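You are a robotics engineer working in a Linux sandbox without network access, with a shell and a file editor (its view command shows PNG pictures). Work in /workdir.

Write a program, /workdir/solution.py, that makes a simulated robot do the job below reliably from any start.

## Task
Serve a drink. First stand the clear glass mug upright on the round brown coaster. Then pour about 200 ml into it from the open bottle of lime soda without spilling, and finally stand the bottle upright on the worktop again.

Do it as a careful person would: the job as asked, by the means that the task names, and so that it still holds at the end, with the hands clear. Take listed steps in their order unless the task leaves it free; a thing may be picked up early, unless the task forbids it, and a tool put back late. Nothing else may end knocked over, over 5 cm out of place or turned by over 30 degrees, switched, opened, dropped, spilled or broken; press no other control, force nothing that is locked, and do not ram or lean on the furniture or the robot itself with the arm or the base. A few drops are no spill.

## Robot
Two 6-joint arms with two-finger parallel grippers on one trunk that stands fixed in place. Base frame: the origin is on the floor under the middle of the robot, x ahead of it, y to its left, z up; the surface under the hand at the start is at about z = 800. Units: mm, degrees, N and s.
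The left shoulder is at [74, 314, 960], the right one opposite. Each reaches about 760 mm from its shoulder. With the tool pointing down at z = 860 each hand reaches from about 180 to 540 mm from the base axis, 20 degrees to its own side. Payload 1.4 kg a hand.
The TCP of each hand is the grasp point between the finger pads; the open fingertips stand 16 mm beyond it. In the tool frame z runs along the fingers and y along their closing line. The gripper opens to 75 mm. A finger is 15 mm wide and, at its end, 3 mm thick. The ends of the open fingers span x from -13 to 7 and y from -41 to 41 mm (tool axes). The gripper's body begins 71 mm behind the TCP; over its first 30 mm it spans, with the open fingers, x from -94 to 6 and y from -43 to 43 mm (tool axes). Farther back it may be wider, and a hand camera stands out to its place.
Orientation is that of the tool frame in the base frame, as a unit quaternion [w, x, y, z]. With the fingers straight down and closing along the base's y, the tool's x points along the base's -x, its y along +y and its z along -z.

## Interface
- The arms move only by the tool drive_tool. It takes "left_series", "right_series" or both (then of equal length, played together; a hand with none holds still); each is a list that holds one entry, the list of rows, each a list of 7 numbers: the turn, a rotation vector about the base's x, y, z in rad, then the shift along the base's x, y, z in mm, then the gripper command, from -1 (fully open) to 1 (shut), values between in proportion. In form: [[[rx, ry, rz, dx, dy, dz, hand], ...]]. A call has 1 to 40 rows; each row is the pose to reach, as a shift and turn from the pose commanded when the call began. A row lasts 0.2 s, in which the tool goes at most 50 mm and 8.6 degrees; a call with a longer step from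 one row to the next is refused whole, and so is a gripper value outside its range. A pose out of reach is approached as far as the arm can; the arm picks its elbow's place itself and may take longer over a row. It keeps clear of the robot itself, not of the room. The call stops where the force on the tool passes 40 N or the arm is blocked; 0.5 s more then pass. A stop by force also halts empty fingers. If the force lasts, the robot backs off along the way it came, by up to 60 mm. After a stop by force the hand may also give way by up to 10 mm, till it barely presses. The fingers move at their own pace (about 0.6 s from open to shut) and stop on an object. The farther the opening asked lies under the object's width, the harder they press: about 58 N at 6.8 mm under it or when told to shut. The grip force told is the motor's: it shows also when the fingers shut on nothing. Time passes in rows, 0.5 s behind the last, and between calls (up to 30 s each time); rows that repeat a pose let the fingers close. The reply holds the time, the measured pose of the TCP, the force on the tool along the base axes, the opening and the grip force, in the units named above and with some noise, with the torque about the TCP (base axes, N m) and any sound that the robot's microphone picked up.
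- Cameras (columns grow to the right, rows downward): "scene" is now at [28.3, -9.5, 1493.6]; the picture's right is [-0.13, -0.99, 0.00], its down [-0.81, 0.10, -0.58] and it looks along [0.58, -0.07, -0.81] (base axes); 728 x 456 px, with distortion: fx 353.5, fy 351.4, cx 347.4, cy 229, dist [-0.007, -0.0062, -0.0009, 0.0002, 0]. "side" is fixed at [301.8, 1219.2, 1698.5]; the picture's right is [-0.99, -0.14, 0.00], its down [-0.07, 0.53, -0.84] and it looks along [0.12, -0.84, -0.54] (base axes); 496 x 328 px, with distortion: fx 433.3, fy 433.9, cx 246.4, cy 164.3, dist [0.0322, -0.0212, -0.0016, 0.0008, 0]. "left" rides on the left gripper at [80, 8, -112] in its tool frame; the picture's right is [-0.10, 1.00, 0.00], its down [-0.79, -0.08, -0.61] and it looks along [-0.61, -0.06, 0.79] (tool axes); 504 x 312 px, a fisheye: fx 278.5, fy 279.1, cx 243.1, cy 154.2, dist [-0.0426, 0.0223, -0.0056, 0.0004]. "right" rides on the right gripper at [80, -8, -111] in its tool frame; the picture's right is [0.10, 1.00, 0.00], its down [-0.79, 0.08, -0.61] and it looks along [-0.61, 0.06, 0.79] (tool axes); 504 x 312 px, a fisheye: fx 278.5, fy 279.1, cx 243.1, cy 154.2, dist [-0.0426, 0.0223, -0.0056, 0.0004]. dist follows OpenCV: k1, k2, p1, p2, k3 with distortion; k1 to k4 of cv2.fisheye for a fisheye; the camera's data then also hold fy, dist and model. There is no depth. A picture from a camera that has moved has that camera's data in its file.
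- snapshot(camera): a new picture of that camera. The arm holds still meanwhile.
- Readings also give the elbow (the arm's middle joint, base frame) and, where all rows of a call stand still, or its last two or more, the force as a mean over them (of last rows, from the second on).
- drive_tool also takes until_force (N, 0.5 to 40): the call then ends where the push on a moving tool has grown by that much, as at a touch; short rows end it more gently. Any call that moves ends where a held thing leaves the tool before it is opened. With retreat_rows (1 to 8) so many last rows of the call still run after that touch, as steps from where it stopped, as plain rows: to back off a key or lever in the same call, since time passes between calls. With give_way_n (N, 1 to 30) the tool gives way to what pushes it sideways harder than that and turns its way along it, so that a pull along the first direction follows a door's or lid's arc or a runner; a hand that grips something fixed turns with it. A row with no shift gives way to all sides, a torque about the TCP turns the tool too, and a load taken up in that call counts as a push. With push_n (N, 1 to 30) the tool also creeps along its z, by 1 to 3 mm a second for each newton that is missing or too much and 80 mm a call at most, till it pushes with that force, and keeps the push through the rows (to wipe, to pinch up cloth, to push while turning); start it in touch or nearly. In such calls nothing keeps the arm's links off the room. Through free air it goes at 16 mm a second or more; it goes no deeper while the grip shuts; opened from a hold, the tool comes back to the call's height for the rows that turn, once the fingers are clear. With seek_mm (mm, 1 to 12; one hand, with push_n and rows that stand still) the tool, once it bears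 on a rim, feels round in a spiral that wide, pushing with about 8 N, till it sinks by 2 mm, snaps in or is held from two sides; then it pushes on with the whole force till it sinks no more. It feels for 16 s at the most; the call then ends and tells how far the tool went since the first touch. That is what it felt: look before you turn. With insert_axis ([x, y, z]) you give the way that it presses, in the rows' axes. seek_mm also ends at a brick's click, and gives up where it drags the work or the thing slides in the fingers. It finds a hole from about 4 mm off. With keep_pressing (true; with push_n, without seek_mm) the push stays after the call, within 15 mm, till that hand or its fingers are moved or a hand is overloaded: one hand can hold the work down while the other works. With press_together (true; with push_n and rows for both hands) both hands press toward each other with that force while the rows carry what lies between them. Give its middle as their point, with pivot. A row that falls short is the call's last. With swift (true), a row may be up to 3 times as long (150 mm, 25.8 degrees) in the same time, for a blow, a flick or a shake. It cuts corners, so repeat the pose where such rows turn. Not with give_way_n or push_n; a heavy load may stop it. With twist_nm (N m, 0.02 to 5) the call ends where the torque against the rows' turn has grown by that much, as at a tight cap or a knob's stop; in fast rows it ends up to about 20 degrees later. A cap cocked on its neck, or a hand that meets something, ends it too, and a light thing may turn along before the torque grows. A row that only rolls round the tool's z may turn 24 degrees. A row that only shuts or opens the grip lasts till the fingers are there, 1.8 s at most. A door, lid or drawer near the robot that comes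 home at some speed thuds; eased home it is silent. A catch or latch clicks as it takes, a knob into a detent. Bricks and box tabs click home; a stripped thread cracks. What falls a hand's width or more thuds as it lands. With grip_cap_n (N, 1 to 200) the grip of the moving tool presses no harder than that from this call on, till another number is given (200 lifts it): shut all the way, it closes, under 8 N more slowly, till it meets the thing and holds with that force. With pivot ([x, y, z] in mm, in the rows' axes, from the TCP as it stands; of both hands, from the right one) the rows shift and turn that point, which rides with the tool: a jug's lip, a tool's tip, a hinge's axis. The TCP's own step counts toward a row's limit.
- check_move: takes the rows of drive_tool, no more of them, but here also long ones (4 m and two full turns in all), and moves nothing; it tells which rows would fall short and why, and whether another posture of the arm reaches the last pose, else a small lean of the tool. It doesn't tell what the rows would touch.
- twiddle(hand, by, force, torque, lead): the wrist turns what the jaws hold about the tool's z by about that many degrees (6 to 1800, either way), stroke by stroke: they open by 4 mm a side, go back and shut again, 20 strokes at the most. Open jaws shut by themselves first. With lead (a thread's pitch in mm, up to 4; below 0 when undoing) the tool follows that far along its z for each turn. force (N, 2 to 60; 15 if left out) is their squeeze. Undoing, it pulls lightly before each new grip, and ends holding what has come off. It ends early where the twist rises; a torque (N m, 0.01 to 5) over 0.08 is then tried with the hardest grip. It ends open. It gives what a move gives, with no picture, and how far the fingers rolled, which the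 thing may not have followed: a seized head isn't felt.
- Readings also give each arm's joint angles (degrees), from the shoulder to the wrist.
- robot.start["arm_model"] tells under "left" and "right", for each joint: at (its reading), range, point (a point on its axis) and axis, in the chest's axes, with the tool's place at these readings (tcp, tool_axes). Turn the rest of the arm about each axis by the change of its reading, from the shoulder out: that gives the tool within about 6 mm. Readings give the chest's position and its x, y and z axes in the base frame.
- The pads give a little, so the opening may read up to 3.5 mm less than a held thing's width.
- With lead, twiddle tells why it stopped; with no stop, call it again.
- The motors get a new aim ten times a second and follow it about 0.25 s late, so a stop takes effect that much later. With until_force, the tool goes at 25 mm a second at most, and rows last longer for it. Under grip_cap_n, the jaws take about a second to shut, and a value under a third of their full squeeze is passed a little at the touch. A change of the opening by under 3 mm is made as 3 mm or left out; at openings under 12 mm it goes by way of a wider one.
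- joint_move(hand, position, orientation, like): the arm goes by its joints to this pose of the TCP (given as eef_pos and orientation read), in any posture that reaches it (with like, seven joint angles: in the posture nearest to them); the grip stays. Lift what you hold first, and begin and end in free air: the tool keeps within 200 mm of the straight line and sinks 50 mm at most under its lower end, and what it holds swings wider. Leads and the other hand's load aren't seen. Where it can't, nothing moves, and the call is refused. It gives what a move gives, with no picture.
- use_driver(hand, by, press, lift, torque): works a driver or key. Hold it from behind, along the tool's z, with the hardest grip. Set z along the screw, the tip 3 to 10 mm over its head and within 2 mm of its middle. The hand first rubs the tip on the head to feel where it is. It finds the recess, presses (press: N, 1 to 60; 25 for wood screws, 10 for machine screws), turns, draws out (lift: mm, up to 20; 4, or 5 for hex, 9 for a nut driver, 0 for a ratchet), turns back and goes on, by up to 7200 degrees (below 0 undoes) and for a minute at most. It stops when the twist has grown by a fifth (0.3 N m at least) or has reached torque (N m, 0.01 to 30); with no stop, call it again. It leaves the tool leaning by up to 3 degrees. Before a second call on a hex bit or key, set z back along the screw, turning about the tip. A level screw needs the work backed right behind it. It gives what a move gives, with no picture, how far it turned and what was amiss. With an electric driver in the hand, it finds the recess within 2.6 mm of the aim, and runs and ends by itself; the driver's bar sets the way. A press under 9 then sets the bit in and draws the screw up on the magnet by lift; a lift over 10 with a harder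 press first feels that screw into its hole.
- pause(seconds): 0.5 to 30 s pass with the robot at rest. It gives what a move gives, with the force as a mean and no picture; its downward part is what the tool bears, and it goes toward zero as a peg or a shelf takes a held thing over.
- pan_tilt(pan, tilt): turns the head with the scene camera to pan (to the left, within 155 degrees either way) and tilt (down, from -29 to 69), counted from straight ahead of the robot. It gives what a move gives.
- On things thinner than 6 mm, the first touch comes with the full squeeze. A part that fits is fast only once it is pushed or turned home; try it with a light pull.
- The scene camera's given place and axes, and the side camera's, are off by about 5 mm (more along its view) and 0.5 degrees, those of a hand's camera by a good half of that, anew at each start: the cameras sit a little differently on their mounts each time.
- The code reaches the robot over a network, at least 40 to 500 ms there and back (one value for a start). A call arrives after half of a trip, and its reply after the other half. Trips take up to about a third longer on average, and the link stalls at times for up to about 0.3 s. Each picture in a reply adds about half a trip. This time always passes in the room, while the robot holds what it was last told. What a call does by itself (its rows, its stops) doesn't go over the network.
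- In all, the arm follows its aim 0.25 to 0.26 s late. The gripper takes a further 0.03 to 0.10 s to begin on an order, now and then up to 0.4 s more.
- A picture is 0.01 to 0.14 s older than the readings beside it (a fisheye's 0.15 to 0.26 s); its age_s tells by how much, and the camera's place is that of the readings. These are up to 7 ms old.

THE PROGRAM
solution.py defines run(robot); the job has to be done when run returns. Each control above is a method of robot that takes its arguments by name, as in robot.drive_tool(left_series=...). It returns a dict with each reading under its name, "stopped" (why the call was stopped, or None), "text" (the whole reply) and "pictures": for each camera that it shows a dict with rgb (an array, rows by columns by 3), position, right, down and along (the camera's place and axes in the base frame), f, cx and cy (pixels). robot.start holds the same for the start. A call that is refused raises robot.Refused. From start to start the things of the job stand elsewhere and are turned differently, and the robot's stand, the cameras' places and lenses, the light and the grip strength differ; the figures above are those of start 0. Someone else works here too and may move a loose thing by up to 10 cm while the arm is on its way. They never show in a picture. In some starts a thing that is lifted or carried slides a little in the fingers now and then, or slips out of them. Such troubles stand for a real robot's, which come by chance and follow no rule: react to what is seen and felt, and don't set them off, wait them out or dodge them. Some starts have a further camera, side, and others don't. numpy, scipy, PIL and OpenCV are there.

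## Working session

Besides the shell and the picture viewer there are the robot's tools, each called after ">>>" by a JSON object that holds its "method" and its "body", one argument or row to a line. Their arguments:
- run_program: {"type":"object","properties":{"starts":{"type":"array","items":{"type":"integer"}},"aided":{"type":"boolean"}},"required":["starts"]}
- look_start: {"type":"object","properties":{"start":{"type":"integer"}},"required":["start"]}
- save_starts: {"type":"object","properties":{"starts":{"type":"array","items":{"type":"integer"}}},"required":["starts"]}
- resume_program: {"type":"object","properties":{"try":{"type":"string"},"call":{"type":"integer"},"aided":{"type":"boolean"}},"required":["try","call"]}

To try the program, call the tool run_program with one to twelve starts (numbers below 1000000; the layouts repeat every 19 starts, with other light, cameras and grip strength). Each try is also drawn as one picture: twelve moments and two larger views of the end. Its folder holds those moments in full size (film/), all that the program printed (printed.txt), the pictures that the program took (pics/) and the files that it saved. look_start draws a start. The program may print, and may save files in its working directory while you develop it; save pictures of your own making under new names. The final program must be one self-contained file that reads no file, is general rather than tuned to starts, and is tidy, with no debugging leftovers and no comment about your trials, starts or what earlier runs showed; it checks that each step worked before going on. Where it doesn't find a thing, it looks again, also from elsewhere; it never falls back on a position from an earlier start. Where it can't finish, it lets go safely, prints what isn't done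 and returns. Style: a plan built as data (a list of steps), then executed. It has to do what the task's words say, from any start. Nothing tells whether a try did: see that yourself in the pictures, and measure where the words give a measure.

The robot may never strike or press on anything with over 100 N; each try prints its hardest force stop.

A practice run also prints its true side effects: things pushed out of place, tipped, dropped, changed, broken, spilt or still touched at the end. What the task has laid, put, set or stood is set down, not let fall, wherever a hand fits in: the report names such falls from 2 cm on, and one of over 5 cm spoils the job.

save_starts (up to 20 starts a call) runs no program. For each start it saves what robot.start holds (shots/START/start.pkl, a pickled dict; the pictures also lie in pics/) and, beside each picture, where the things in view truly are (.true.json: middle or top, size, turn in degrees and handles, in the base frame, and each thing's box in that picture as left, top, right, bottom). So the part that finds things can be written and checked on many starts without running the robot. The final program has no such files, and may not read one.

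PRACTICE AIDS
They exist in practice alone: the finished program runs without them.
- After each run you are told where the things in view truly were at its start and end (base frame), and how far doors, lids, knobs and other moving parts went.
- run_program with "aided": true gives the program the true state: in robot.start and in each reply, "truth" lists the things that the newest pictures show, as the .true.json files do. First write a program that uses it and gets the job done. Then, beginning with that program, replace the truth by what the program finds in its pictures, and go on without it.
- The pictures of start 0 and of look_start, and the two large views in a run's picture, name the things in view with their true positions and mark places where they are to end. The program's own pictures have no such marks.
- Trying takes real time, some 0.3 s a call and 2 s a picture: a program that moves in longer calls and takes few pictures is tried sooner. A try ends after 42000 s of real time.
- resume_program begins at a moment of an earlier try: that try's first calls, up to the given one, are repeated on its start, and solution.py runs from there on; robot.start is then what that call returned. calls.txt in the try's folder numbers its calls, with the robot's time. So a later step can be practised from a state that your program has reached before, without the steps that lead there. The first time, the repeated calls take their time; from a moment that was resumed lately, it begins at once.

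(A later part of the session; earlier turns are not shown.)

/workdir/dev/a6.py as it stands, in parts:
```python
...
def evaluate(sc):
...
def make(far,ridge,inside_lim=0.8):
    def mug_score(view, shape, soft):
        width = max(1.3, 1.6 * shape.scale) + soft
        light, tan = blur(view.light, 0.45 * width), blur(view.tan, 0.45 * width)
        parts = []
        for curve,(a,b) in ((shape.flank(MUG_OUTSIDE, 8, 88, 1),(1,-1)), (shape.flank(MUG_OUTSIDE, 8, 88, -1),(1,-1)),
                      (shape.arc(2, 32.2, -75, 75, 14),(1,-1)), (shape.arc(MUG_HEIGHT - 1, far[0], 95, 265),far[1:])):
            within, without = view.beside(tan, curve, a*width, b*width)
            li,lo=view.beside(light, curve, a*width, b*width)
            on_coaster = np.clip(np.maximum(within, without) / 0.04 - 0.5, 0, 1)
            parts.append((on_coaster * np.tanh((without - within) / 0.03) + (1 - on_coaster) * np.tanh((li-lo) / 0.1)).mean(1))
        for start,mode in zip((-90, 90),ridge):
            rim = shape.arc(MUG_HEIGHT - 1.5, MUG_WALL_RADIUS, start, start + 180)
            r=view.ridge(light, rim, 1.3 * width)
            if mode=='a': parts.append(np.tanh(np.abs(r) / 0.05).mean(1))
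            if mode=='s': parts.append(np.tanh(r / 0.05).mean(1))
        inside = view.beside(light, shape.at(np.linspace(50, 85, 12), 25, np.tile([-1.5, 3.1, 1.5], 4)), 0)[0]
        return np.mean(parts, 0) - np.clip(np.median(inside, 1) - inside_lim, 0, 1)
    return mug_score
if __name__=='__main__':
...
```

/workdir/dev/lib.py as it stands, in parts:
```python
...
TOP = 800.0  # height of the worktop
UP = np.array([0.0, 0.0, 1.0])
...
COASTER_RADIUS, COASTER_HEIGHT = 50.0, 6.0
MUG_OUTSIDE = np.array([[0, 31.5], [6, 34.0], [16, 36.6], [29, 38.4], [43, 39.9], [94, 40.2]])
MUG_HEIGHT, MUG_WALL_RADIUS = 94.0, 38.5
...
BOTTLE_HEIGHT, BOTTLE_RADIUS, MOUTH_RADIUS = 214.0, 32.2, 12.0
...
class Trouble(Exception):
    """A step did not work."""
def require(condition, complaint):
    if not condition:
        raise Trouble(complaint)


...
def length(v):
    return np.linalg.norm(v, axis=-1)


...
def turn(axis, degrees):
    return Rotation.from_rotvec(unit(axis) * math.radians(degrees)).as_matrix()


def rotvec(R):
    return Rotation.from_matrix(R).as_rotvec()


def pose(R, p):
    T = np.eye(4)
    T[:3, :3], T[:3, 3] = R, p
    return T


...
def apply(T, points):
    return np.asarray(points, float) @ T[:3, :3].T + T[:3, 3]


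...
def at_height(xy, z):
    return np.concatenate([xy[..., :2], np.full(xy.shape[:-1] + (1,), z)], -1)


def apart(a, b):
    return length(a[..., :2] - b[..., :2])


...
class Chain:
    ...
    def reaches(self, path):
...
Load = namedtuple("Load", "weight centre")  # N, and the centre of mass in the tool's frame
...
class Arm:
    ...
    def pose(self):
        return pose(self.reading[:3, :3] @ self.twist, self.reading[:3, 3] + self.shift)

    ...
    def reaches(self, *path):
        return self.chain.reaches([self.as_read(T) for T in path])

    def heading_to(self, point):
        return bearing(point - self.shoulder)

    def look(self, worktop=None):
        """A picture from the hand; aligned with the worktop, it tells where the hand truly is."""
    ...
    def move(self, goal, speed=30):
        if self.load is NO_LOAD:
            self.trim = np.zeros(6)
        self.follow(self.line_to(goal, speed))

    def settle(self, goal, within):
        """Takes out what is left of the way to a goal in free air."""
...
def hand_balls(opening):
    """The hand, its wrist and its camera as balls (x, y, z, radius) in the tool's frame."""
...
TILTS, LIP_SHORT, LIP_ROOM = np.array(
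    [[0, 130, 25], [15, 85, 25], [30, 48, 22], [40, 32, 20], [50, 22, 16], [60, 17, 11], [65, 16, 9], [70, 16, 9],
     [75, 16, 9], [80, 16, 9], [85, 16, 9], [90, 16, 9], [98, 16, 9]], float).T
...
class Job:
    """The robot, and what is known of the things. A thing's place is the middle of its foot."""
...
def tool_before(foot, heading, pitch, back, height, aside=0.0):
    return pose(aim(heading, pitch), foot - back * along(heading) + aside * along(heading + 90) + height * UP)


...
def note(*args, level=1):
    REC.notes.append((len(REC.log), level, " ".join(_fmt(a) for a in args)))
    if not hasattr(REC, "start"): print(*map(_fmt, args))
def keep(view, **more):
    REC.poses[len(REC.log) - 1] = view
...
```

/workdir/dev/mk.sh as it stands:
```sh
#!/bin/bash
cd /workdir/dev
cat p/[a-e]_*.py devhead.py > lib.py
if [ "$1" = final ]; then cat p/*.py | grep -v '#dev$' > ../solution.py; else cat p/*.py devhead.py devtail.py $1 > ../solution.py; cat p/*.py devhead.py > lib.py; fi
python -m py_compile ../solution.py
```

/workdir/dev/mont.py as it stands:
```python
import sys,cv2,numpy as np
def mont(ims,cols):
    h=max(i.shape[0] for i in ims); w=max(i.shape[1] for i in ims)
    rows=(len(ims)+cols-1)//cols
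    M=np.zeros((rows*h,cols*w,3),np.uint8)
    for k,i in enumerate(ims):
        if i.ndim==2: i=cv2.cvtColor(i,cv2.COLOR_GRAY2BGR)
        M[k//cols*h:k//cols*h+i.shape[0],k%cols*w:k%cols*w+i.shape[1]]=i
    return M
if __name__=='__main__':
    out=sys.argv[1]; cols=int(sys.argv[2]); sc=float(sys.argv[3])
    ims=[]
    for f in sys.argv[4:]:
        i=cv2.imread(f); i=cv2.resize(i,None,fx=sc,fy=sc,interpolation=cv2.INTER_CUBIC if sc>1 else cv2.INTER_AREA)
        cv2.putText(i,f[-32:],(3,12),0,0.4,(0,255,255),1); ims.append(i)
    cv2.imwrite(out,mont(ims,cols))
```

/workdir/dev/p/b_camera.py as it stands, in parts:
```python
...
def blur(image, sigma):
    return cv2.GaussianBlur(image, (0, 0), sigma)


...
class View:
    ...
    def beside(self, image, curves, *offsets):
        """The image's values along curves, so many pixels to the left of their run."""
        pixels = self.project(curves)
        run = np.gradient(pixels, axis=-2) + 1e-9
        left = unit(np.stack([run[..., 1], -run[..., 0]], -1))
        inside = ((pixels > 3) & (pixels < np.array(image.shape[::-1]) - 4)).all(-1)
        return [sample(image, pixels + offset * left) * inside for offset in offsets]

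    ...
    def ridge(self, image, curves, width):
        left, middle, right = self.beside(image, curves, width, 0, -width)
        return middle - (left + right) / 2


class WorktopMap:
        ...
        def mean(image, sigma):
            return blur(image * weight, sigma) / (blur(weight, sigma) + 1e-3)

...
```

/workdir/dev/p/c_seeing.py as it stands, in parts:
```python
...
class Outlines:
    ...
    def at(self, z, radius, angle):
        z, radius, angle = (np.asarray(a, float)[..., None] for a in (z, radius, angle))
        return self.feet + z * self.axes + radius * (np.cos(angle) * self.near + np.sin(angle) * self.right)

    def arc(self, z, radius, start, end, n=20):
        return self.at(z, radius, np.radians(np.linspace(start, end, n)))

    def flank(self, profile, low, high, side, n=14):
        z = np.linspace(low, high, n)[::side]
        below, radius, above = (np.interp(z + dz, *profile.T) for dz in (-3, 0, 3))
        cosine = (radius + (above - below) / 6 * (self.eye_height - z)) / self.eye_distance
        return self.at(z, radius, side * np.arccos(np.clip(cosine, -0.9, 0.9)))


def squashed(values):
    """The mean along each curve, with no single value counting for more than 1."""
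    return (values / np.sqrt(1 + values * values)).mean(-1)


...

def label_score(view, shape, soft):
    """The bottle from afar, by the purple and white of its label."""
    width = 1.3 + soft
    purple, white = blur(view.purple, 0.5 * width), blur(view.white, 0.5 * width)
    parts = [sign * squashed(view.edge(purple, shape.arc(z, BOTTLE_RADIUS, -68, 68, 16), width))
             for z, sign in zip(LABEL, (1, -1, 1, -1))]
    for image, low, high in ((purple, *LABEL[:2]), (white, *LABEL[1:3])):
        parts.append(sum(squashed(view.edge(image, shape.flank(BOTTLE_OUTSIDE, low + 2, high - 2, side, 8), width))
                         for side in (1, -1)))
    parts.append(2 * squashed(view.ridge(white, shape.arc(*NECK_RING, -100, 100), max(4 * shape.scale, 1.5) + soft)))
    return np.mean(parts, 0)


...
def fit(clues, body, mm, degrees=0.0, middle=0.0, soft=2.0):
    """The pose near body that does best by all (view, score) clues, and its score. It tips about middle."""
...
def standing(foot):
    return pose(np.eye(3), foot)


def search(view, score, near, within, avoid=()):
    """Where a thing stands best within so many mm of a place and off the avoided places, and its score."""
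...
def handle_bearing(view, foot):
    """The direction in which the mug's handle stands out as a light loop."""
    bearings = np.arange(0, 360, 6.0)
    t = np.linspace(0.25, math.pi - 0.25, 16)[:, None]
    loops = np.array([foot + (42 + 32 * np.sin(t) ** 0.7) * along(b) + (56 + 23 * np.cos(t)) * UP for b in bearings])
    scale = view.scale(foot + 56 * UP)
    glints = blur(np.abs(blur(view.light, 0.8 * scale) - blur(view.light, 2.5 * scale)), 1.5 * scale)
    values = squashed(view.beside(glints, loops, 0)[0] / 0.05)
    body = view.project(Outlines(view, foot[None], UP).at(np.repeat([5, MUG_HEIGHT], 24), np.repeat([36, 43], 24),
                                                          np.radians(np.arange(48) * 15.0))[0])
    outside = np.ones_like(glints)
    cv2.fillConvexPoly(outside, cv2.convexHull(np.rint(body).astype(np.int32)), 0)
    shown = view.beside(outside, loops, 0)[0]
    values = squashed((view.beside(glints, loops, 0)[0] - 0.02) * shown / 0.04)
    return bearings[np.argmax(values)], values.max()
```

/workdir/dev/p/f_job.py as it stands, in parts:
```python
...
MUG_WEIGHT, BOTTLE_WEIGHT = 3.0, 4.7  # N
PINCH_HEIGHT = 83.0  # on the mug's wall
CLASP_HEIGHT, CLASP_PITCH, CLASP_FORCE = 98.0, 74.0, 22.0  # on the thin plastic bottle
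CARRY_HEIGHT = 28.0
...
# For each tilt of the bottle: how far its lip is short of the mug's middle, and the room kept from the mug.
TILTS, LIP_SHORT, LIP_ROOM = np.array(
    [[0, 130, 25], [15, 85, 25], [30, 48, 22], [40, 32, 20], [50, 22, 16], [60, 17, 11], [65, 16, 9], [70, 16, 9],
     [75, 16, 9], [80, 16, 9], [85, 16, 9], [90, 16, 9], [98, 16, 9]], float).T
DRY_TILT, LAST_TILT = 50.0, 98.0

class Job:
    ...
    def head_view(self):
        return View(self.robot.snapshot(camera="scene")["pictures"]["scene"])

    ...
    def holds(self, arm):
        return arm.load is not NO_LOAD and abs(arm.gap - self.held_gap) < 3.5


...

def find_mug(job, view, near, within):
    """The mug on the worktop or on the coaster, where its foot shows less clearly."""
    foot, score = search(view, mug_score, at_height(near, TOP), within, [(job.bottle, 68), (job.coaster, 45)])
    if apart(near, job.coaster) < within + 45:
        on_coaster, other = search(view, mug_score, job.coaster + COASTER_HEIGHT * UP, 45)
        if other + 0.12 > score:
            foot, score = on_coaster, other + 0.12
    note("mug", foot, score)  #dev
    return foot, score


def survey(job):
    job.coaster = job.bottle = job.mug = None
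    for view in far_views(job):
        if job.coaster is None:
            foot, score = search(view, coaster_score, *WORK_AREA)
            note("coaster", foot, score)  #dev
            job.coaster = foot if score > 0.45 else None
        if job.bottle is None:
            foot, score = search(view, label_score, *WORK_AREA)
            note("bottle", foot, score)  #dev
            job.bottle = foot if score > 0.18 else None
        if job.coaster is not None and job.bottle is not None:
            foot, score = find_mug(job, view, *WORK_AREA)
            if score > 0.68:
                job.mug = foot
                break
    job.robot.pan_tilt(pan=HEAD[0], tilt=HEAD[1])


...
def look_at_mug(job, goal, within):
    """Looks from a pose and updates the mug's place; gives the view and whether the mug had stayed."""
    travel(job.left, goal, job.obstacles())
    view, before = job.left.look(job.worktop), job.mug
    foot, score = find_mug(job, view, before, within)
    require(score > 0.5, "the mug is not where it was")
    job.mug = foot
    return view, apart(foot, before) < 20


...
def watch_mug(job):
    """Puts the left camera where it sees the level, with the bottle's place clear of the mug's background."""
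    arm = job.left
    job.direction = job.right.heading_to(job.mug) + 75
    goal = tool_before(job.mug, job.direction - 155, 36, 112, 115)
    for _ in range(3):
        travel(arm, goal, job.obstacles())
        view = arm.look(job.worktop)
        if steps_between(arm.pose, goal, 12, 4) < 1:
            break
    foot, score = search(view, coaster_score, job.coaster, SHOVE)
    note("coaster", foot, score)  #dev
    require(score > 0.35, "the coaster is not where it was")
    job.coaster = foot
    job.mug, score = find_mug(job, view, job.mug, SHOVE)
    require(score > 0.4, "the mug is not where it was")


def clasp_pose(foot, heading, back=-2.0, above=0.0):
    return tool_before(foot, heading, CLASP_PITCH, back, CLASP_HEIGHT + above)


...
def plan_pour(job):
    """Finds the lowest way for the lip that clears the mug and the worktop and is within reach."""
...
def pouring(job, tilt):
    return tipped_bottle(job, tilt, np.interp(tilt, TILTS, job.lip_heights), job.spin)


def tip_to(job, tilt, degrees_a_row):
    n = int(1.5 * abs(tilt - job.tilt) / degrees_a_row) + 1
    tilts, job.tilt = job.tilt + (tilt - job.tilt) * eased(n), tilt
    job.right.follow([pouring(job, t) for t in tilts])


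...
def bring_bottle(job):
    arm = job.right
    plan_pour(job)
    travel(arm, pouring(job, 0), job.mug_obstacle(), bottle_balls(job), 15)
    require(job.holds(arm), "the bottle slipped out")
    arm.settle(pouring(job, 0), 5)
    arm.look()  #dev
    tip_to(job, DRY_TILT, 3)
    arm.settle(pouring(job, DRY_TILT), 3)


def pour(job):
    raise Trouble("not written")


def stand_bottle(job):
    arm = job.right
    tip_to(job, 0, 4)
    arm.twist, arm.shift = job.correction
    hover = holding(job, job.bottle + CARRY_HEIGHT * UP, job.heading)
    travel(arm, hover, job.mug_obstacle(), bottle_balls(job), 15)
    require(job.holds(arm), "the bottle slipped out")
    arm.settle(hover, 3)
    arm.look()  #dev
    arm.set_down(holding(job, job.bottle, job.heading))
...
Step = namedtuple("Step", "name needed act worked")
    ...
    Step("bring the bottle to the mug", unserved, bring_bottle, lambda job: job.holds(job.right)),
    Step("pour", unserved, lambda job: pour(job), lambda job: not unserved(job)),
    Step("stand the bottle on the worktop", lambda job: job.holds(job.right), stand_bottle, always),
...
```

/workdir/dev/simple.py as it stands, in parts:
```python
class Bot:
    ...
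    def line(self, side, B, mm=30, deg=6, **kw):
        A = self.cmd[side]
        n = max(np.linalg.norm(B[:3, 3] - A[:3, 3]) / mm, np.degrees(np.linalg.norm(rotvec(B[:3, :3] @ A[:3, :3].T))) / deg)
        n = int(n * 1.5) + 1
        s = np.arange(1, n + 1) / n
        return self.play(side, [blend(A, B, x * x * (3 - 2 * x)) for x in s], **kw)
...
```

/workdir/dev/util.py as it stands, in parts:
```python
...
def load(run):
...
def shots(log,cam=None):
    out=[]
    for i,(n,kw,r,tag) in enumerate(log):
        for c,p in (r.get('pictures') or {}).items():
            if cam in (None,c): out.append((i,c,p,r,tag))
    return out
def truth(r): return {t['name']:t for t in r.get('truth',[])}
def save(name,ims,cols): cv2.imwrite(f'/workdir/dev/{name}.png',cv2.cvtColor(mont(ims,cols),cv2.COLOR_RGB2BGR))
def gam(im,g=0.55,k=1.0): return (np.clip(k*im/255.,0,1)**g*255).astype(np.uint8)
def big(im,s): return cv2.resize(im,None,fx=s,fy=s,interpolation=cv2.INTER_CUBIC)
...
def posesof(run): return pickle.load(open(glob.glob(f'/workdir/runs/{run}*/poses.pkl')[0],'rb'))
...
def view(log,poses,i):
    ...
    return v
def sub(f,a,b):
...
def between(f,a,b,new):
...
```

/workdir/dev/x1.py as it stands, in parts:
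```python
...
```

```bash
cd /workdir/dev; python - <<'EOF'
from util import *
between('p/c_seeing.py','def mug_score','def label_score','''def mug_score(view, shape, soft):
    """Glass is a little lighter than the worktop behind it and paler than the coaster; its rim is a fine line."""
    width = max(1.3, 1.6 * shape.scale) + soft
    light, tan = blur(view.light, 0.45 * width), blur(view.tan, 0.45 * width)
    near_rim, far_rim = (shape.arc(MUG_HEIGHT - 1.5, MUG_WALL_RADIUS, start, start + 180) for start in (-90, 90))
    parts = [np.tanh(np.abs(view.ridge(light, near_rim, 1.3 * width)) / 0.05).mean(1),
             np.tanh(view.ridge(light, far_rim, 1.3 * width) / 0.05).mean(1)]
    for curve, inset in ((shape.flank(MUG_OUTSIDE, 8, 88, 1), width), (shape.flank(MUG_OUTSIDE, 8, 88, -1), width),
                         (shape.arc(2, 32.2, -75, 75, 14), width), (far_rim, 0)):
        (lit, unlit), (pale, brown) = (view.beside(image, curve, inset, inset - 2 * width) for image in (light, tan))
        on_coaster = np.clip(np.maximum(pale, brown) / 0.04 - 0.5, 0, 1)
        parts.append((on_coaster * np.tanh((brown - pale) / 0.03)
                      + (1 - on_coaster) * np.tanh((lit - unlit) / 0.1)).mean(1))
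    inside = view.beside(light, shape.at(np.linspace(50, 85, 12), 25, np.tile([-1.5, 3.1, 1.5], 4)), 0)[0]
    return np.mean(parts, 0) - np.clip(np.median(inside, 1) - 0.8, 0, 1)


''')
sub('p/c_seeing.py','''    values = squashed(view.beside(glints, loops, 0)[0] / 0.05)
''','')
EOF
./mk.sh x1.py; python -c "
from a6 import *
evaluate(mug_score)"; cat v1.py; grep -n . /workdir/runs/006_start1/notes.txt | tail -50
```

```text
 scene err mean [-0.25  1.15] sd [2.84 4.04] score [0.61 0.61 0.68 0.74 0.9 ] false [0.51 0.56 0.57 0.57] margin [0.08 0.11 0.15]
 6S(-0,7)0.64 10L(0,0)0.68 16L(-2,1)0.70 18L(-4,1)0.57 20L(-4,-1)0.50 38L(-1,5)0.66 60S(5,2)0.68 61L(2,2)0.65 66S(5,2)0.57 67L(0,-0)0.58 78S(5,1)0.72 79L(0,2)0.64 124S(4,4)0.65 125L(2,-2)0.66
from util import *; from lib import *
run=sys.argv[1]; log=load(run); poses=pickle.load(open(glob.glob(f'/workdir/runs/{run}*/poses.pkl')[0],'rb'))
S=[s for s in shots(log,'left') if s[4]=='pour']
ims=[]; t=0; clock=[]
for e in log: t=e[2].get('clock',t); clock.append(t)
for i,c,p,r,tag in S[int(sys.argv[2]):int(sys.argv[3])]:
    b=truth(r).get('bottle of lime soda',{})
    im=big(gam(p['rgb'][::-1,::-1],0.7)[70:300,170:350],1.7).copy(); cv2.putText(im,f"{i} t={clock[i]:.0f} tilt {b.get('tilt')}",(5,15),0,0.5,(255,255,0)); ims.append(im)
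save('m1',ims,6)
90: 59   101 L2 right err [0.9 0.8 1.3] [0.3 -0.2 -0.1] trim [0.0 0.5 0.0 0.4 0.3 0.3]
91: 59   101 L1 == pour
92: 60   101 L1 align 0.53 8750 True
93: 60   101 L1 right twist [-5.0 2.3 3.7] shift [-6.3 -6.9 -22.8]
94: 63   104 L2 right err [4.1 6.1 0.4] [0.5 -1.0 -0.8] trim [0.6 1.6 -1.1 -0.3 1.4 1.5]
95: 64   105 L2 right err [1.2 0.8 -3.8] [-0.0 0.5 -0.8] trim [0.1 0.9 -0.5 0.9 0.6 0.7]
96: 65   107 L2 right err [0.0 -0.7 -7.4] [-0.4 0.7 -0.3] trim [0.0 0.2 0.1 0.7 0.1 0.1]
97: 66   107 L1 align 0.54 7797 True
98: 66   107 L1 right twist [-4.9 2.3 3.3] shift [-9.5 -3.1 -26.2]
99: 69   110 L2 right err [-0.4 -0.1 3.1] [0.2 -0.3 0.1] trim [0.0 0.2 0.1 0.7 0.1 0.1]
100: 70   112 L2 right err [-0.3 0.1 1.9] [0.3 -0.2 -0.1] trim [0.0 0.6 -0.2 0.9 0.2 0.2]
101: 72   114 L2 right err [-0.6 1.0 0.1] [0.3 -0.1 -0.1] trim [0.0 0.6 -0.2 0.9 0.2 0.2]
102: 74   116 L2 right err [-0.3 0.8 0.5] [0.2 0.1 -0.0] trim [0.0 0.6 -0.2 0.9 0.2 0.2]
103: 76   117 L2 right err [-0.7 0.9 1.2] [0.2 0.1 0.3] trim [0.0 0.6 -0.2 0.9 0.2 0.2]
104: 78   117 L1 align 0.37 13008 True
105: 78   117 L1 right twist [-5.4 1.1 1.8] shift [-7.2 -7.1 -23.3]
106: 81   120 L2 right err [-0.8 1.5 1.9] [-0.0 -0.3 0.2] trim [0.0 0.6 -0.2 0.9 0.2 0.2]
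107: 83   122 L2 right err [-1.1 0.6 0.2] [0.1 0.2 -0.0] trim [0.0 0.6 -0.2 0.9 0.2 0.2]
108: 85   124 L2 right err [-0.1 0.9 0.7] [0.4 0.3 -0.1] trim [0.0 0.6 -0.2 0.9 0.2 0.2]
109: 87   125 L2 right err [0.2 1.9 1.0] [0.4 0.0 0.0] trim [0.0 0.6 -0.2 0.9 0.2 0.2]
110: 89   127 L2 right err [-1.5 0.2 -2.9] [0.2 0.5 0.1] trim [0.0 0.6 -0.2 0.9 0.2 0.2]
111: 90   128 L2 right err [-0.3 0.7 -0.0] [-0.1 -0.1 0.0] trim [0.0 0.6 -0.5 0.9 0.4 0.0]
112: 92   129 L2 right err [-0.3 0.0 1.6] [-0.1 -0.1 0.0] trim [0.0 0.6 -0.5 0.9 0.4 0.0]
113: 94   131 L2 right err [0.1 0.6 2.4] [0.1 -0.1 0.1] trim [0.0 0.6 -0.5 0.9 0.4 0.0]
114: 96   132 L2 right err [0.1 0.2 1.2] [-0.1 0.0 0.3] trim [0.0 0.6 -0.5 0.9 0.4 0.0]
115: 98   134 L2 right err [-0.6 1.2 0.8] [-0.1 0.1 0.2] trim [0.0 0.6 -0.5 0.9 0.4 0.0]
116:100   136 L2 right err [-0.5 1.1 -1.1] [-0.0 0.3 0.2] trim [0.0 0.6 -0.5 0.9 0.4 0.0]
117:102   137 L2 right err [-1.6 1.0 -2.0] [0.1 0.5 0.0] trim [0.0 0.6 -0.5 0.9 0.4 0.0]
118:104   139 L2 right err [-1.6 0.6 -3.5] [0.3 0.8 0.4] trim [0.0 0.6 -0.5 0.9 0.4 0.0]
119:105   140 L2 right err [0.6 0.8 -1.2] [-0.2 -0.1 -0.1] trim [0.1 0.6 -0.7 0.7 1.1 -0.1]
120:107   142 L2 right err [-1.4 0.0 -2.4] [-0.1 0.4 -0.0] trim [0.1 0.6 -0.7 0.7 1.1 -0.1]
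121:109   143 L2 right err [-2.0 0.5 -2.0] [-0.3 0.5 -0.2] trim [0.1 0.6 -0.7 0.7 1.1 -0.1]
122:111   145 L2 right err [-1.5 0.2 -1.6] [-0.2 0.4 -0.1] trim [0.1 0.6 -0.7 0.7 1.1 -0.1]
123:113   146 L2 right err [-2.8 0.8 -3.3] [-0.1 0.7 0.0] trim [0.1 0.6 -0.7 0.7 1.1 -0.1]
124:114   148 L2 right err [-0.1 -1.0 -0.4] [-0.2 0.4 -0.1] trim [-0.1 0.5 -0.8 0.3 1.2 -0.3]
125:124   158 L1 align 0.30 13190 True
126:124   158 L1 right twist [-5.1 0.2 0.0] shift [-5.2 -6.9 -22.4]
127:127   162 L2 right err [0.2 -3.7 -16.7] [-1.6 1.3 -0.4] trim [-0.1 0.5 -0.8 0.3 1.2 -0.3]
128:129   164 L1 == stand the bottle on the worktop
129:130   171 L2 right err [1.5 -6.3 -21.5] [-2.1 2.0 -1.4] trim [-0.1 0.5 -0.8 0.3 1.2 -0.3]
130:131   176 L2 right err [2.2 -5.9 -11.2] [-1.0 2.1 -2.1] trim [-0.1 0.5 -0.8 0.3 1.2 -0.3]
131:132   177 L2 right err [0.2 -2.1 -2.0] [-0.4 0.6 -0.6] trim [-0.0 -0.4 -0.5 -0.9 0.1 -0.1]
132:134   182 L2 right err [1.7 1.8 8.0] [0.5 -1.7 0.2] trim [-0.0 -0.4 -0.5 -0.9 0.1 -0.1]
133:135   183 L2 right err [1.6 1.2 3.6] [0.4 -0.8 0.1] trim [0.0 0.0 0.0 0.0 0.0 0.0]
134:137   187 L2 right err [-0.4 -1.2 -1.1] [-0.0 0.5 -0.2] trim [0.0 0.0 0.0 0.0 0.0 0.0]
135:137   187 L1 == draw the hands clear
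136:138   190 L2 left err [0.5 2.8 0.3] [-0.0 -0.2 0.3] trim [0.0 0.0 0.0 0.0 0.0 0.0]
137:139   193 L2 left err [-0.5 -0.4 0.1] [-0.2 0.2 0.1] trim [0.0 0.0 0.0 0.0 0.0 0.0]
138:140   195 L2 right err [1.5 -2.0 -3.6] [0.3 0.7 -0.1] trim [0.0 0.0 0.0 0.0 0.0 0.0]
139:141   199 L2 right err [-1.3 -0.4 0.1] [0.1 0.0 0.2] trim [0.0 0.0 0.0 0.0 0.0 0.0]
```

```bash
cd /workdir/dev; python - <<'EOF'
from util import *; from lib import *
log=load('006'); P=posesof('006')
ims=[]
for i in (61,67,103,113,117,123):
    while 'left' not in (log[i][2].get('pictures') or {}): i+=1
    p=log[i][2]['pictures']['left']; b=truth(log[i][2]).get('bottle of lime soda',{})
    im=big(gam(p['rgb'][::-1,::-1],0.7)[40:300,150:370],2.2).copy(); cv2.putText(im,f"{i} tilt {b.get('tilt')}",(5,15),0,0.5,(255,255,0)); ims.append(im)
save('m1',ims,3)
EOF
```

```text
(no output)
```

View /workdir/dev/m1.png

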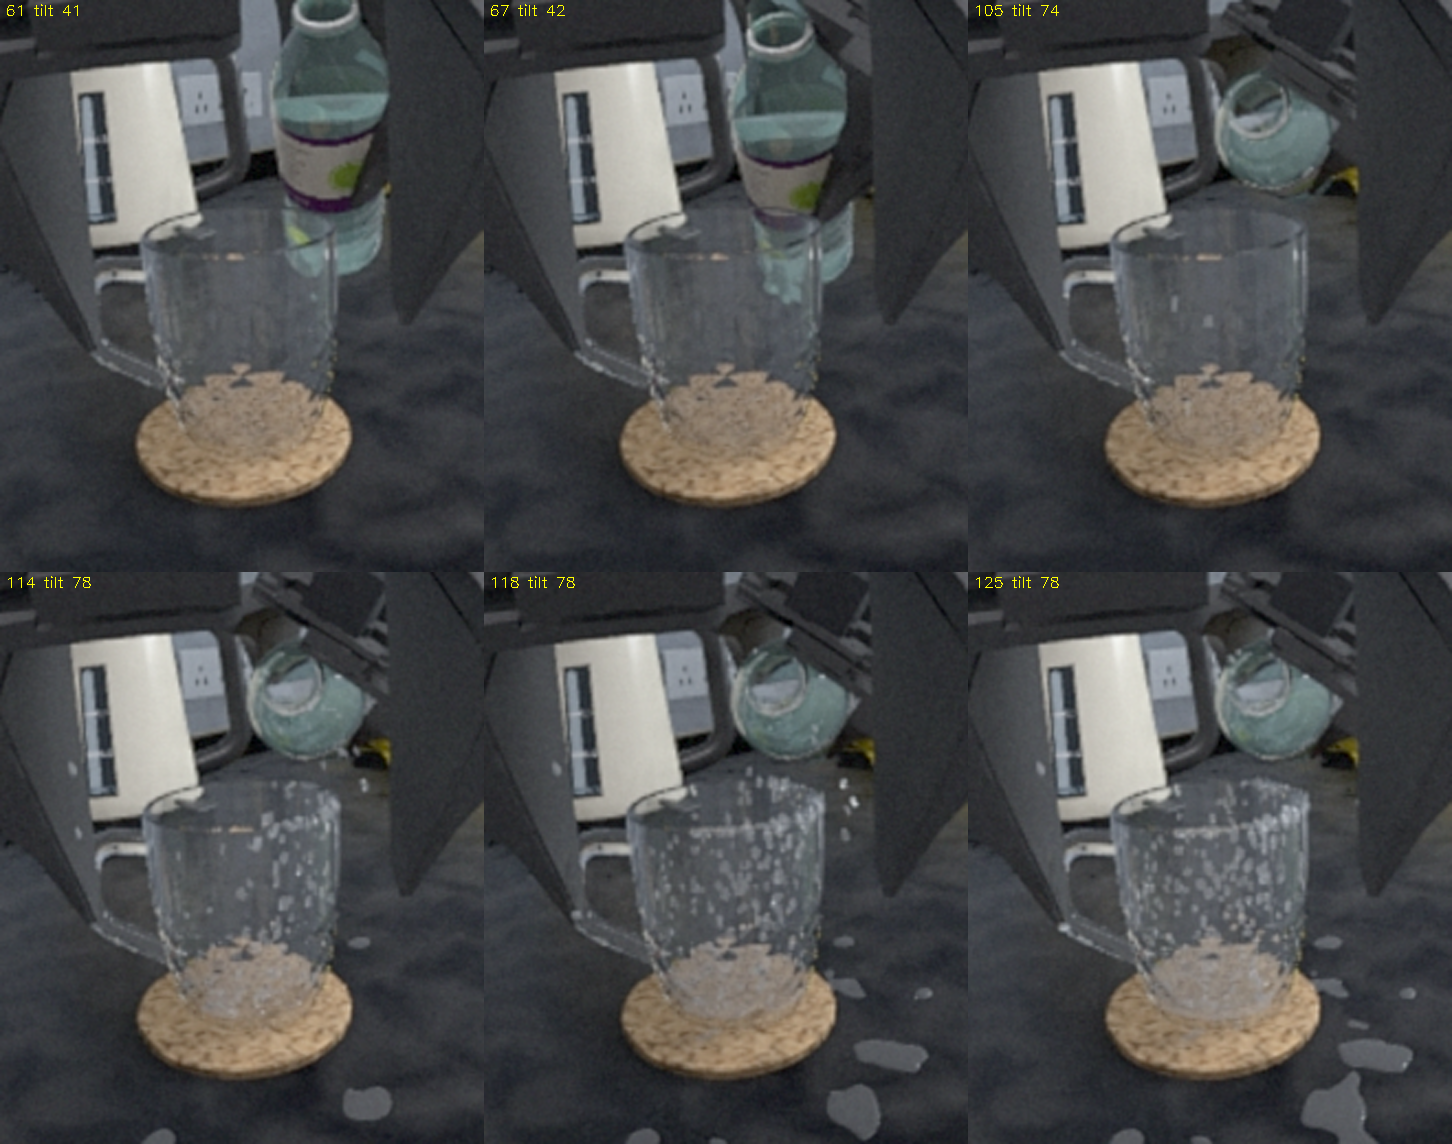

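```bash
cd /workdir/dev; cat a2.py t_reach.py; python - <<'EOF'
from util import *
log=load('006')
print(log[125][2]['truth'])
EOF
```

```text
from util import *; from lib import *
log=load('006'); P=posesof('006'); st=log[0][2]
mount=np.linalg.inv(toolpose(st,'right'))@View(st['pictures']['right']).pose
held0=np.linalg.inv(tool_before(np.zeros(3),0,74,-2,98))
def curves(v,B):
    s=Outlines(v,B[None,:3,3],B[:3,2])
    return [s.arc(z,32.2,-70,70,10) for z in LABEL]+[s.flank(BOTTLE_OUTSIDE,5,212,k,20) for k in(1,-1)]+[s.arc(196,15.5,0,360,14),s.arc(214,13,0,360,10)]
ims=[]; off=np.array([-9,-1,0.])
for i in (59,65,77,123):
    v=view(log,P,i); H=v.pose@np.linalg.inv(mount); t=truth(log[i][2])['bottle of lime soda']
    sc_,L=view(log,P,i+1),view(log,P,i+2)
    m=truth(log[i+2][2])['glass mug']; foot=np.array([*m['centre'][:2],806])-19.5*along(m['yaw'])+off
    print('mug',[(fit(c,standing(foot),s)[0][:3,3]-foot).round(1) for c,s in (([(L,mug_score)],(3,3,0)),([(sc_,mug_score)],(3,3,0)),([(L,mug_score),(sc_,mug_score)],(3,3,2)))])
    G0=held0@pose(turn([0,1,0],-8),[0,0,0]); G0[:3,3]+=apply(held0,98*UP)-apply(G0,98*UP)
    for nm,cl in (('L',[(L,bottle_score)]),('L+ring',[(L,bottle_score),(L,ring_score)]),('L+ring+S',[(L,bottle_score),(L,ring_score),(sc_,ring_score)]),('all',[(L,bottle_score),(L,ring_score),(sc_,ring_score),(v,bottle_score)])):
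        B,sc=fit(cl,H@G0,5,3,150,soft=4); G=np.linalg.inv(H)@B
        print(i,'%-9s %.2f'%(nm,sc),'grip pt',apply(G,98*UP).round(1),'axis',np.degrees(np.arcsin(G[1:3,2])).round(1),'| centre err',(apply(B,107*UP)-t['centre']-off).round(1),'tilt %.1f'%np.degrees(np.arccos(B[2,2])),t['tilt'],'dir %.0f'%bearing(B[:3,2]),'mouth',(apply(B,214*UP)-foot).round(1))
        if nm=='L+ring+S': ims.append(draw(L,[curves(L,B)],(170,100,300,270),2.5)); 
save('m1',ims,4)
import sys,time; sys.path.insert(0,'/workdir/dev')
from util import *; import lib; from lib import *
lib.note=lambda *a,**k: None
for s in map(int,sys.argv[1:]):
    d=pickle.load(open(f'/workdir/shots/{s}/start.pkl','rb'))
    T={}
    for f in glob.glob(f'/workdir/shots/{s}/pics/*.true.json'):
        for t in json.load(open(f))['things']: T[t['name']]=t
    class R: start=d
    j=Job(R); m=T['glass mug']; t0=time.time()
    j.mug=at_height(np.array(m['centre'])-19.5*along(m['yaw']),TOP); j.coaster=at_height(np.array(T['coaster']['centre']),TOP); j.bottle=at_height(np.array(T['bottle of lime soda']['centre']),TOP)
    p=pinch_pitch(j); h=pinch_heading(j,j.mug,p,(-1,1))-j.left.heading_to(j.mug); h2=pinch_heading(j,j.coaster,p,(-1,1))-j.left.heading_to(j.coaster)
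    j.mug=j.coaster+6*UP; j.direction=j.right.heading_to(j.mug)+75
    W=tool_before(j.mug,j.direction-155,36,112,115)
    hb=clasp_heading(j,j.bottle); j.held=np.linalg.inv(clasp_pose(j.bottle,hb))@pose(turn(UP,hb),j.bottle)
    j.held_gap=60; plan_pour(j); P=[pouring(j,t) for t in range(0,101,10)]
    LB=hand_balls(75); Lp=apply(W,LB[:,:3]); RB=np.vstack([hand_balls(60),ring_balls([(z,np.interp(z,*BOTTLE_OUTSIDE.T)) for z in range(0,215,15)],j.held)])
    hh=min((np.linalg.norm(apply(T_,RB[:,:3])[:,None]-Lp,axis=-1)-RB[:,3:]-LB[:,3]).min() for T_ in P)
    print(s,'pitch',p,'dh %.0f %.0f'%(h,h2),'watch',j.left.reaches(W),'%.0f'%clearance([W],LB,j.obstacles()),'clasp %.0f'%(hb-j.right.heading_to(j.bottle)),'pour',''.join('.' if j.right.reaches(T_) else 'X' for T_ in P),
      j.spin,np.round(j.lip_heights[4:]).astype(int),'hands %.0f'%hh,'%.1fs'%(time.time()-t0))
[{'name': 'glass mug', 'centre': [565.0, 89.0, 853.0], 'size': [119.0, 80.0, 94.0], 'yaw': 41.0, 'tilt': 0, 'foot_top_z': [806.0, 900.0]}, {'name': 'coaster', 'centre': [550.0, 85.0, 803.0], 'size': [100.0, 100.0, 6.0], 'yaw': 49.0, 'tilt': 0, 'foot_top_z': [800.0, 806.0]}, {'name': 'bottle of lime soda', 'centre': [594.0, -32.0, 928.0], 'size': [64.0, 64.0, 214.0], 'yaw': -31.0, 'tilt': 78, 'foot_top_z': [871.0, 986.0]}, {'name': 'main worktop', 'top': [625.0, 0.0, 800.0], 'size': [740.0, 1240.0], 'yaw': 0.0}, {'name': 'bottle cap', 'centre': [600.0, -170.0, 808.0], 'size': [31.0, 31.0, 16.0], 'yaw': 0.0, 'tilt': 0, 'foot_top_z': [800.0, 816.0]}, {'name': 'kettle switch', 'centre': [748.0, -64.0, 838.0], 'handles': [[743.0, -64.0, 842.0]], 'moves': 'turns', 'axis': [0.0, -1.0, 0.0], 'pivot': [787.0, -64.0, 838.0], 'now': 0.0, 'shut_open': [0.0, 14.0]}, {'name': 'kettle', 'centre': [843.0, -92.0, 914.0], 'size':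 [219.0, 156.0, 196.0], 'yaw': -120.0, 'tilt': 0, 'foot_top_z': [816.0, 1012.0], 'handles': [[796.0, -173.0, 929.0]]}, {'name': 'electric kettle lid', 'centre': [858.0, -68.0, 1015.0], 'handles': [[865.0, -53.0, 1038.0]], 'moves': 'turns', 'axis': [0.87, -0.5, 0.0], 'pivot': [828.0, -118.0, 1015.0], 'now': -0.0, 'shut_open': [0.0, 82.0]}, {'name': 'kettle base', 'centre': [859.0, -64.0, 811.0], 'size': [179.0, 179.0, 23.0], 'yaw': -120.0, 'tilt': 0, 'foot_top_z': [800.0, 823.0]}, {'name': 'kitchen scale tare button', 'centre': [594.0, 435.0, 819.0], 'handles': [[594.0, 435.0, 821.0]], 'moves': 'slides', 'axis': [0.0, 0.0, -1.0], 'now': -0.0, 'shut_open': [0.0, 2.0]}, {'name': 'teaspoon', 'centre': [800.0, 280.0, 807.0], 'size': [140.0, 29.0, 14.0], 'yaw': 84.0, 'tilt': 0, 'foot_top_z': [800.0, 814.0], 'handles': [[798.0, 261.0, 807.0]]}, {'name': 'dial', 'centre': [950.0, 100.0, 848.0], 'moves': 'turns', 'axis': [0.0, 0.0, -1.0], 'pivot': [950.0, 100.0, 839.0], 'now': 0.0, 'shut_open': [0.0, 355.0]}, {'name': 'kitchen timer', 'centre': [950.0, 100.0, 817.0], 'size': [62.0, 62.0, 34.0], 'yaw': -90.0, 'tilt': 0, 'foot_top_z': [800.0, 834.0]}, {'name': 'grey and yellow cloth', 'centre': [707.0, -417.0, 825.0], 'corners': [[617.0, -358.0, 805.0], [544.0, -424.0, 806.0], [777.0, -529.0, 805.0], [832.0, -412.0, 835.0]], 'top_z': 862.0, 'own_corners': [[696.0, -466.0, 804.0], [822.0, -407.0, 805.0], [777.0, -529.0, 805.0], [544.0, -424.0, 806.0]], 'lies_open': 0.34}, {'name': 'top drawer', 'centre': [445.0, -280.0, 636.0], 'handles': [[238.0, -280.0, 699.0]], 'moves': 'slides', 'axis': [-1.0, 0.0, 0.0], 'now': 0.0, 'shut_open': [0.0, 360.0]}, {'name': 'kitchen scale', 'centre': [680.0, 490.0, 809.0], 'size': [170.0, 220.0, 18.0], 'yaw': -90.0, 'tilt': 0, 'foot_top_z': [800.0, 818.0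]}]
```

```bash
cd /workdir/dev; python - <<'EOF'
from util import *
f='p/f_job.py'
sub(f,'CLASP_HEIGHT, CLASP_PITCH, CLASP_FORCE = 98.0, 74.0, 22.0','CLASP_HEIGHT, CLASP_PITCH, CLASP_FORCE = 90.0, 68.0, 22.0')
sub(f,'def clasp_pose(foot, heading, back=-2.0,','def clasp_pose(foot, heading, back=0.0,')
between(f,'TILTS, LIP_SHORT, LIP_ROOM','DRY_TILT','''TILTS, LIP_SHORT, LIP_ROOM = np.array(
    [[0, 130, 25], [15, 85, 25], [30, 48, 22], [40, 30, 20], [50, 16, 16], [60, 7, 11], [65, 4, 9], [70, 3, 9],
     [75, 3, 9], [80, 4, 9], [85, 5, 9], [90, 5, 9], [98, 5, 9]], float).T
''')
between(f,'def find_mug','def survey','''def find_mug(job, view, near, within):
    """The mug on the worktop or on the coaster."""
    found = [search(view, mug_score, at_height(near, TOP), within, [(job.bottle, 68), (job.coaster, 45)])]
    if apart(near, job.coaster) < within + 45:
        found.append(search(view, mug_score, job.coaster + COASTER_HEIGHT * UP, 45))
    note("mug", *[x for f in found for x in f])  #dev
    return max(found, key=lambda place: place[1])


''')
sub(f,'if score > 0.68:','if score > 0.6:')
sub(f,'require(score > 0.5, "the mug is not where it was")','require(score > 0.42, "the mug is not where it was")')
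sub(f,'''    arm.settle(pouring(job, DRY_TILT), 3)

''','''

def aim_bottle(job):
    """Sees from the left hand and the head how the tipped bottle truly lies, and puts it right."""
    arm = job.right
    for _ in range(4):
        arm.settle(pouring(job, DRY_TILT), 2)
        near, far = job.left.look(), job.head_view()
        keep(far)  #dev
        mug, score = fit([(near, mug_score), (far, mug_score)], standing(job.mug), (3, 3, 0))
        note("mug off", mug[:3, 3] - job.mug, score)  #dev
        require(score > 0.35, "the mug is not where it was")
        job.mug = mug[:3, 3]
        expected = arm.pose @ job.held
        seen, score = fit([(near, bottle_score), (near, ring_score), (far, ring_score)], expected, 5, 3, 150, soft=4)
        grip = CLASP_HEIGHT * UP
        note("bottle off", apply(seen, grip) - apply(expected, grip), apply(seen, BOTTLE_HEIGHT * UP) - apply(expected, BOTTLE_HEIGHT * UP), np.degrees(rotvec(expected[:3, :3].T @ seen[:3, :3])), score)  #dev
        require(score > 0.3, "the bottle cannot be seen")
        arm.shift += apply(seen, grip) - apply(expected, grip)
        job.held = np.linalg.inv(arm.pose) @ seen
        plan_pour(job)
        if length(apply(seen, BOTTLE_HEIGHT * UP) - apply(pouring(job, DRY_TILT) @ job.held, BOTTLE_HEIGHT * UP)) < 5:
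            return
        arm.move(pouring(job, DRY_TILT), 8)
    raise Trouble("the bottle's mouth does not stay over the mug")

''')
sub(f,'''    Step("pour",''','''    Step("aim the bottle", unserved, aim_bottle, lambda job: job.holds(job.right)),
    Step("pour",''')
open('x1.py','w').write('''def pour(job):
    arm = job.right
    def both():
        v = job.head_view(); keep(v); job.left.look()
    tip_to(job, 62, 2); arm.settle(pouring(job, 62), 2); both()
    tip_to(job, 68, 2); arm.settle(pouring(job, 68), 2); both()
    for t in np.arange(70, 90.1, 2.0):
        arm.load = Load(BOTTLE_WEIGHT - max(0, t - 80) * 0.2, arm.load.centre)
        tip_to(job, t, 1); job.left.look()
    job.left.look(); job.left.look(); both()
    tip_to(job, 60, 7); job.left.look(); job.robot.pause(seconds=1.5); job.left.look(); job.robot.pause(seconds=3); both()
    job.served = 200
''')
EOF
./mk.sh x1.py; python t_reach.py $(seq 0 18)
```

```text
0 pitch 40 dh 0 0 watch True 37 clasp 0 pour ........... 55 [85 61 51 43 37 31 24 21 17] hands -2 0.1s
1 pitch 40 dh 0 0 watch True 37 clasp 12 pour ........... 55 [85 61 51 43 37 31 24 21 17] hands -2 0.1s
2 pitch 40 dh 0 0 watch True 37 clasp 12 pour ........... 55 [85 61 51 43 37 31 24 21 17] hands -2 0.1s
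3 pitch 46 dh 0 0 watch True 37 clasp 0 pour ........... 55 [85 61 51 43 37 31 24 21 17] hands -2 0.1s
4 pitch 40 dh 0 0 watch True 37 clasp 0 pour ........... 55 [85 61 51 43 37 31 24 21 17] hands -2 0.1s
5 pitch 40 dh 0 0 watch True 37 clasp 0 pour ........... 50 [88 61 51 43 37 33 29 26 21] hands -2 0.1s
6 pitch 40 dh 0 0 watch True 37 clasp 0 pour ........... 55 [85 61 51 43 37 31 24 21 17] hands -2 0.1s
7 pitch 40 dh 0 0 watch True 37 clasp 0 pour ........... 55 [85 61 51 43 37 31 24 21 17] hands -2 0.1s
8 pitch 40 dh 0 0 watch True 37 clasp 0 pour ........... 55 [85 61 51 43 37 31 24 21 17] hands -2 0.1s
9 pitch 52 dh 0 0 watch True 37 clasp 0 pour ........... 55 [85 61 51 43 37 31 24 21 17] hands -2 0.1s
10 pitch 40 dh 0 0 watch True 37 clasp 0 pour ........... 55 [85 61 51 43 37 31 24 21 17] hands -2 0.1s
11 pitch 40 dh 0 0 watch True 37 clasp 12 pour ........... 35 [95 69 61 53 50 47 44 40 35] hands 4 0.1s
12 pitch 40 dh 0 0 watch True 37 clasp 60 pour ........... 55 [85 61 51 43 37 31 24 21 17] hands -2 0.1s
13 pitch 40 dh 0 0 watch True 37 clasp 24 pour ........... 55 [85 61 51 43 37 31 24 21 17] hands -2 0.1s
14 pitch 40 dh 0 0 watch True 37 clasp 12 pour ........... 55 [85 61 51 43 37 31 24 21 17] hands -2 0.1s
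15 pitch 40 dh 0 -15 watch True 37 clasp 0 pour ........... 50 [88 61 51 43 37 33 29 26 21] hands -2 0.1s
16 pitch 40 dh 0 0 watch True 37 clasp 12 pour ........... 55 [85 61 51 43 37 31 24 21 17] hands -2 0.1s
17 pitch 40 dh 0 0 watch True 37 clasp 0 pour ........... 55 [85 61 51 43 37 31 24 21 17] hands -2 0.1s
18 pitch 40 dh 0 0 watch True 37 clasp 48 pour ........... 55 [85 61 51 43 37 31 24 21 17] hands -2 0.1s
```

```bash
cd /workdir/dev; cat > a7.py <<'EOF'
from util import *; import lib; from lib import *
lib.note=lambda *a,**k: None
d=pickle.load(open(f'/workdir/shots/1/start.pkl','rb'))
class R: start=d
j=Job(R); j.coaster=np.array([550,85,800.]); j.bottle=np.array([450,-100,800.]); j.mug=j.coaster+6*UP; j.direction=j.right.heading_to(j.mug)+75
hb=20; j.held=np.linalg.inv(clasp_pose(j.bottle,hb))@pose(turn(UP,hb),j.bottle); j.held_gap=60
plan_pour(j); print(TILTS[4:]); print(np.round(j.lip_heights[4:]))
B=lib.MUG_BULK; lib.MUG_BULK=B[:1]; plan_pour(j); print('no handle',np.round(j.lip_heights[4:])); lib.MUG_BULK=B; plan_pour(j)
LB=hand_balls(75); RB=hand_balls(60)
for dh,pitch,back,h in ((-155,36,112,115),(-155,36,140,115),(-165,36,125,115),(-140,36,125,115),(-180,36,125,115),(-155,30,140,125)):
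    W=tool_before(j.mug,j.direction+dh,pitch,back,h); Lp=apply(W,LB[:,:3]); out=[]
    for t in (70,80,85,90,95,98):
        D=np.linalg.norm(apply(pouring(j,t),RB[:,:3])[:,None]-Lp,axis=-1)-RB[:,3:]-LB[:,3]; a,b=np.unravel_index(D.argmin(),D.shape); out.append((round(D.min()),int(a),int(b)))
    print(dh,pitch,back,h,out,j.left.reaches(W))
F=pose(turn(UP,j.direction),j.mug)
for t in (70,80,90,98): print(t,'right cam',apply(np.linalg.inv(F)@pouring(j,t),RB[[10,6,7],:3]).round())
print('left',apply(np.linalg.inv(F)@tool_before(j.mug,j.direction-155,36,112,115),LB[[10,6,7,11,4],:3]).round())
EOF
python a7.py
```

```text
[50. 60. 65. 70. 75. 80. 85. 90. 98.]
[85. 61. 51. 43. 37. 31. 24. 21. 17.]
no handle [79. 51. 44. 38. 32. 27. 24. 21. 17.]
-155 36 112 115 [(55, 5, 17), (38, 7, 17), (28, 7, 17), (18, 7, 17), (8, 7, 17), (2, 7, 17)] True
-155 36 140 115 [(82, 5, 17), (63, 7, 17), (53, 7, 17), (42, 7, 17), (32, 7, 17), (25, 7, 17)] True
-165 36 125 115 [(76, 5, 17), (63, 7, 17), (52, 7, 17), (42, 7, 17), (31, 7, 17), (25, 7, 17)] True
-140 36 125 115 [(47, 7, 17), (29, 7, 17), (19, 7, 17), (10, 7, 17), (0, 7, 17), (-5, 7, 17)] True
-180 36 125 115 [(89, 5, 17), (81, 7, 17), (71, 7, 17), (60, 7, 17), (50, 7, 17), (43, 7, 17)] True
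-155 30 140 125 [(72, 7, 17), (53, 7, 17), (43, 7, 17), (32, 7, 17), (22, 7, 17), (15, 7, 17)] True
70 right cam [[-200.   82.  203.]
 [ -69.   57.  212.]
 [ -65.   79.  247.]]
80 right cam [[-186.   82.  224.]
 [ -56.   57.  210.]
 [ -46.   79.  244.]]
90 right cam [[-167.   82.  245.]
 [ -41.   57.  208.]
 [ -26.   79.  240.]]
98 right cam [[-147.   82.  262.]
 [ -28.   57.  208.]
 [  -8.   79.  237.]]
left [[230. 107. 159.]
 [136.  63. 242.]
 [158.  74. 275.]
 [ 79.  81. 107.]
 [ 82.  61. 225.]]
```

```bash
cd /workdir/dev; python - <<'EOF'
from util import *
f='p/f_job.py'
sub(f,'job.direction - 155, 36, 112, 115','job.direction - 165, 36, 122, 115')
sub(f,'DRY_TILT, LAST_TILT = 50.0, 98.0','DRY_TILT, LAST_TILT = 50.0, 95.0')
sub(f,'[98, 5, 9]','[95, 5, 9]')
sub('t_reach.py','j.direction-155,36,112,115','j.direction-165,36,122,115')
sub('t_reach.py','range(0,101,10)','range(5,96,10)')
EOF
./mk.sh x1.py; python t_reach.py $(seq 0 18) | cut -c1-60,85-
```

```text
0 pitch 40 dh 0 0 watch True 44 clasp 0 pour .......... 55 [18] hands 29 0.1s
1 pitch 40 dh 0 0 watch True 44 clasp 12 pour .......... 55  18] hands 29 0.1s
2 pitch 40 dh 0 0 watch True 44 clasp 12 pour .......... 55  18] hands 29 0.1s
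3 pitch 46 dh 0 0 watch True 44 clasp 0 pour .......... 55 [18] hands 29 0.1s
4 pitch 40 dh 0 0 watch True 44 clasp 0 pour .......... 55 [18] hands 29 0.1s
5 pitch 40 dh 0 0 watch True 44 clasp 0 pour .......... 55 [18] hands 29 0.1s
6 pitch 40 dh 0 0 watch True 44 clasp 0 pour .......... 55 [18] hands 29 0.1s
7 pitch 40 dh 0 0 watch True 44 clasp 0 pour .......... 55 [18] hands 29 0.1s
8 pitch 40 dh 0 0 watch True 44 clasp 0 pour .......... 55 [18] hands 29 0.1s
9 pitch 52 dh 0 0 watch True 44 clasp 0 pour .......... 55 [18] hands 29 0.1s
10 pitch 40 dh 0 0 watch True 44 clasp 0 pour .......... 55  18] hands 29 0.1s
11 pitch 40 dh 0 0 watch True 44 clasp 12 pour .......... 350 37] hands 35 0.1s
12 pitch 40 dh 0 0 watch True 44 clasp 60 pour .......... 551 18] hands 29 0.1s
13 pitch 40 dh 0 0 watch True 44 clasp 24 pour .......... 551 18] hands 29 0.1s
14 pitch 40 dh 0 0 watch True 44 clasp 12 pour .......... 551 18] hands 29 0.1s
15 pitch 40 dh 0 -15 watch True 44 clasp 0 pour .......... 526 23] hands 29 0.1s
16 pitch 40 dh 0 0 watch True 44 clasp 12 pour .......... 551 18] hands 29 0.1s
17 pitch 40 dh 0 0 watch True 44 clasp 0 pour .......... 55  18] hands 29 0.1s
18 pitch 40 dh 0 0 watch True 44 clasp 48 pour .......... 551 18] hands 29 0.1s
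```

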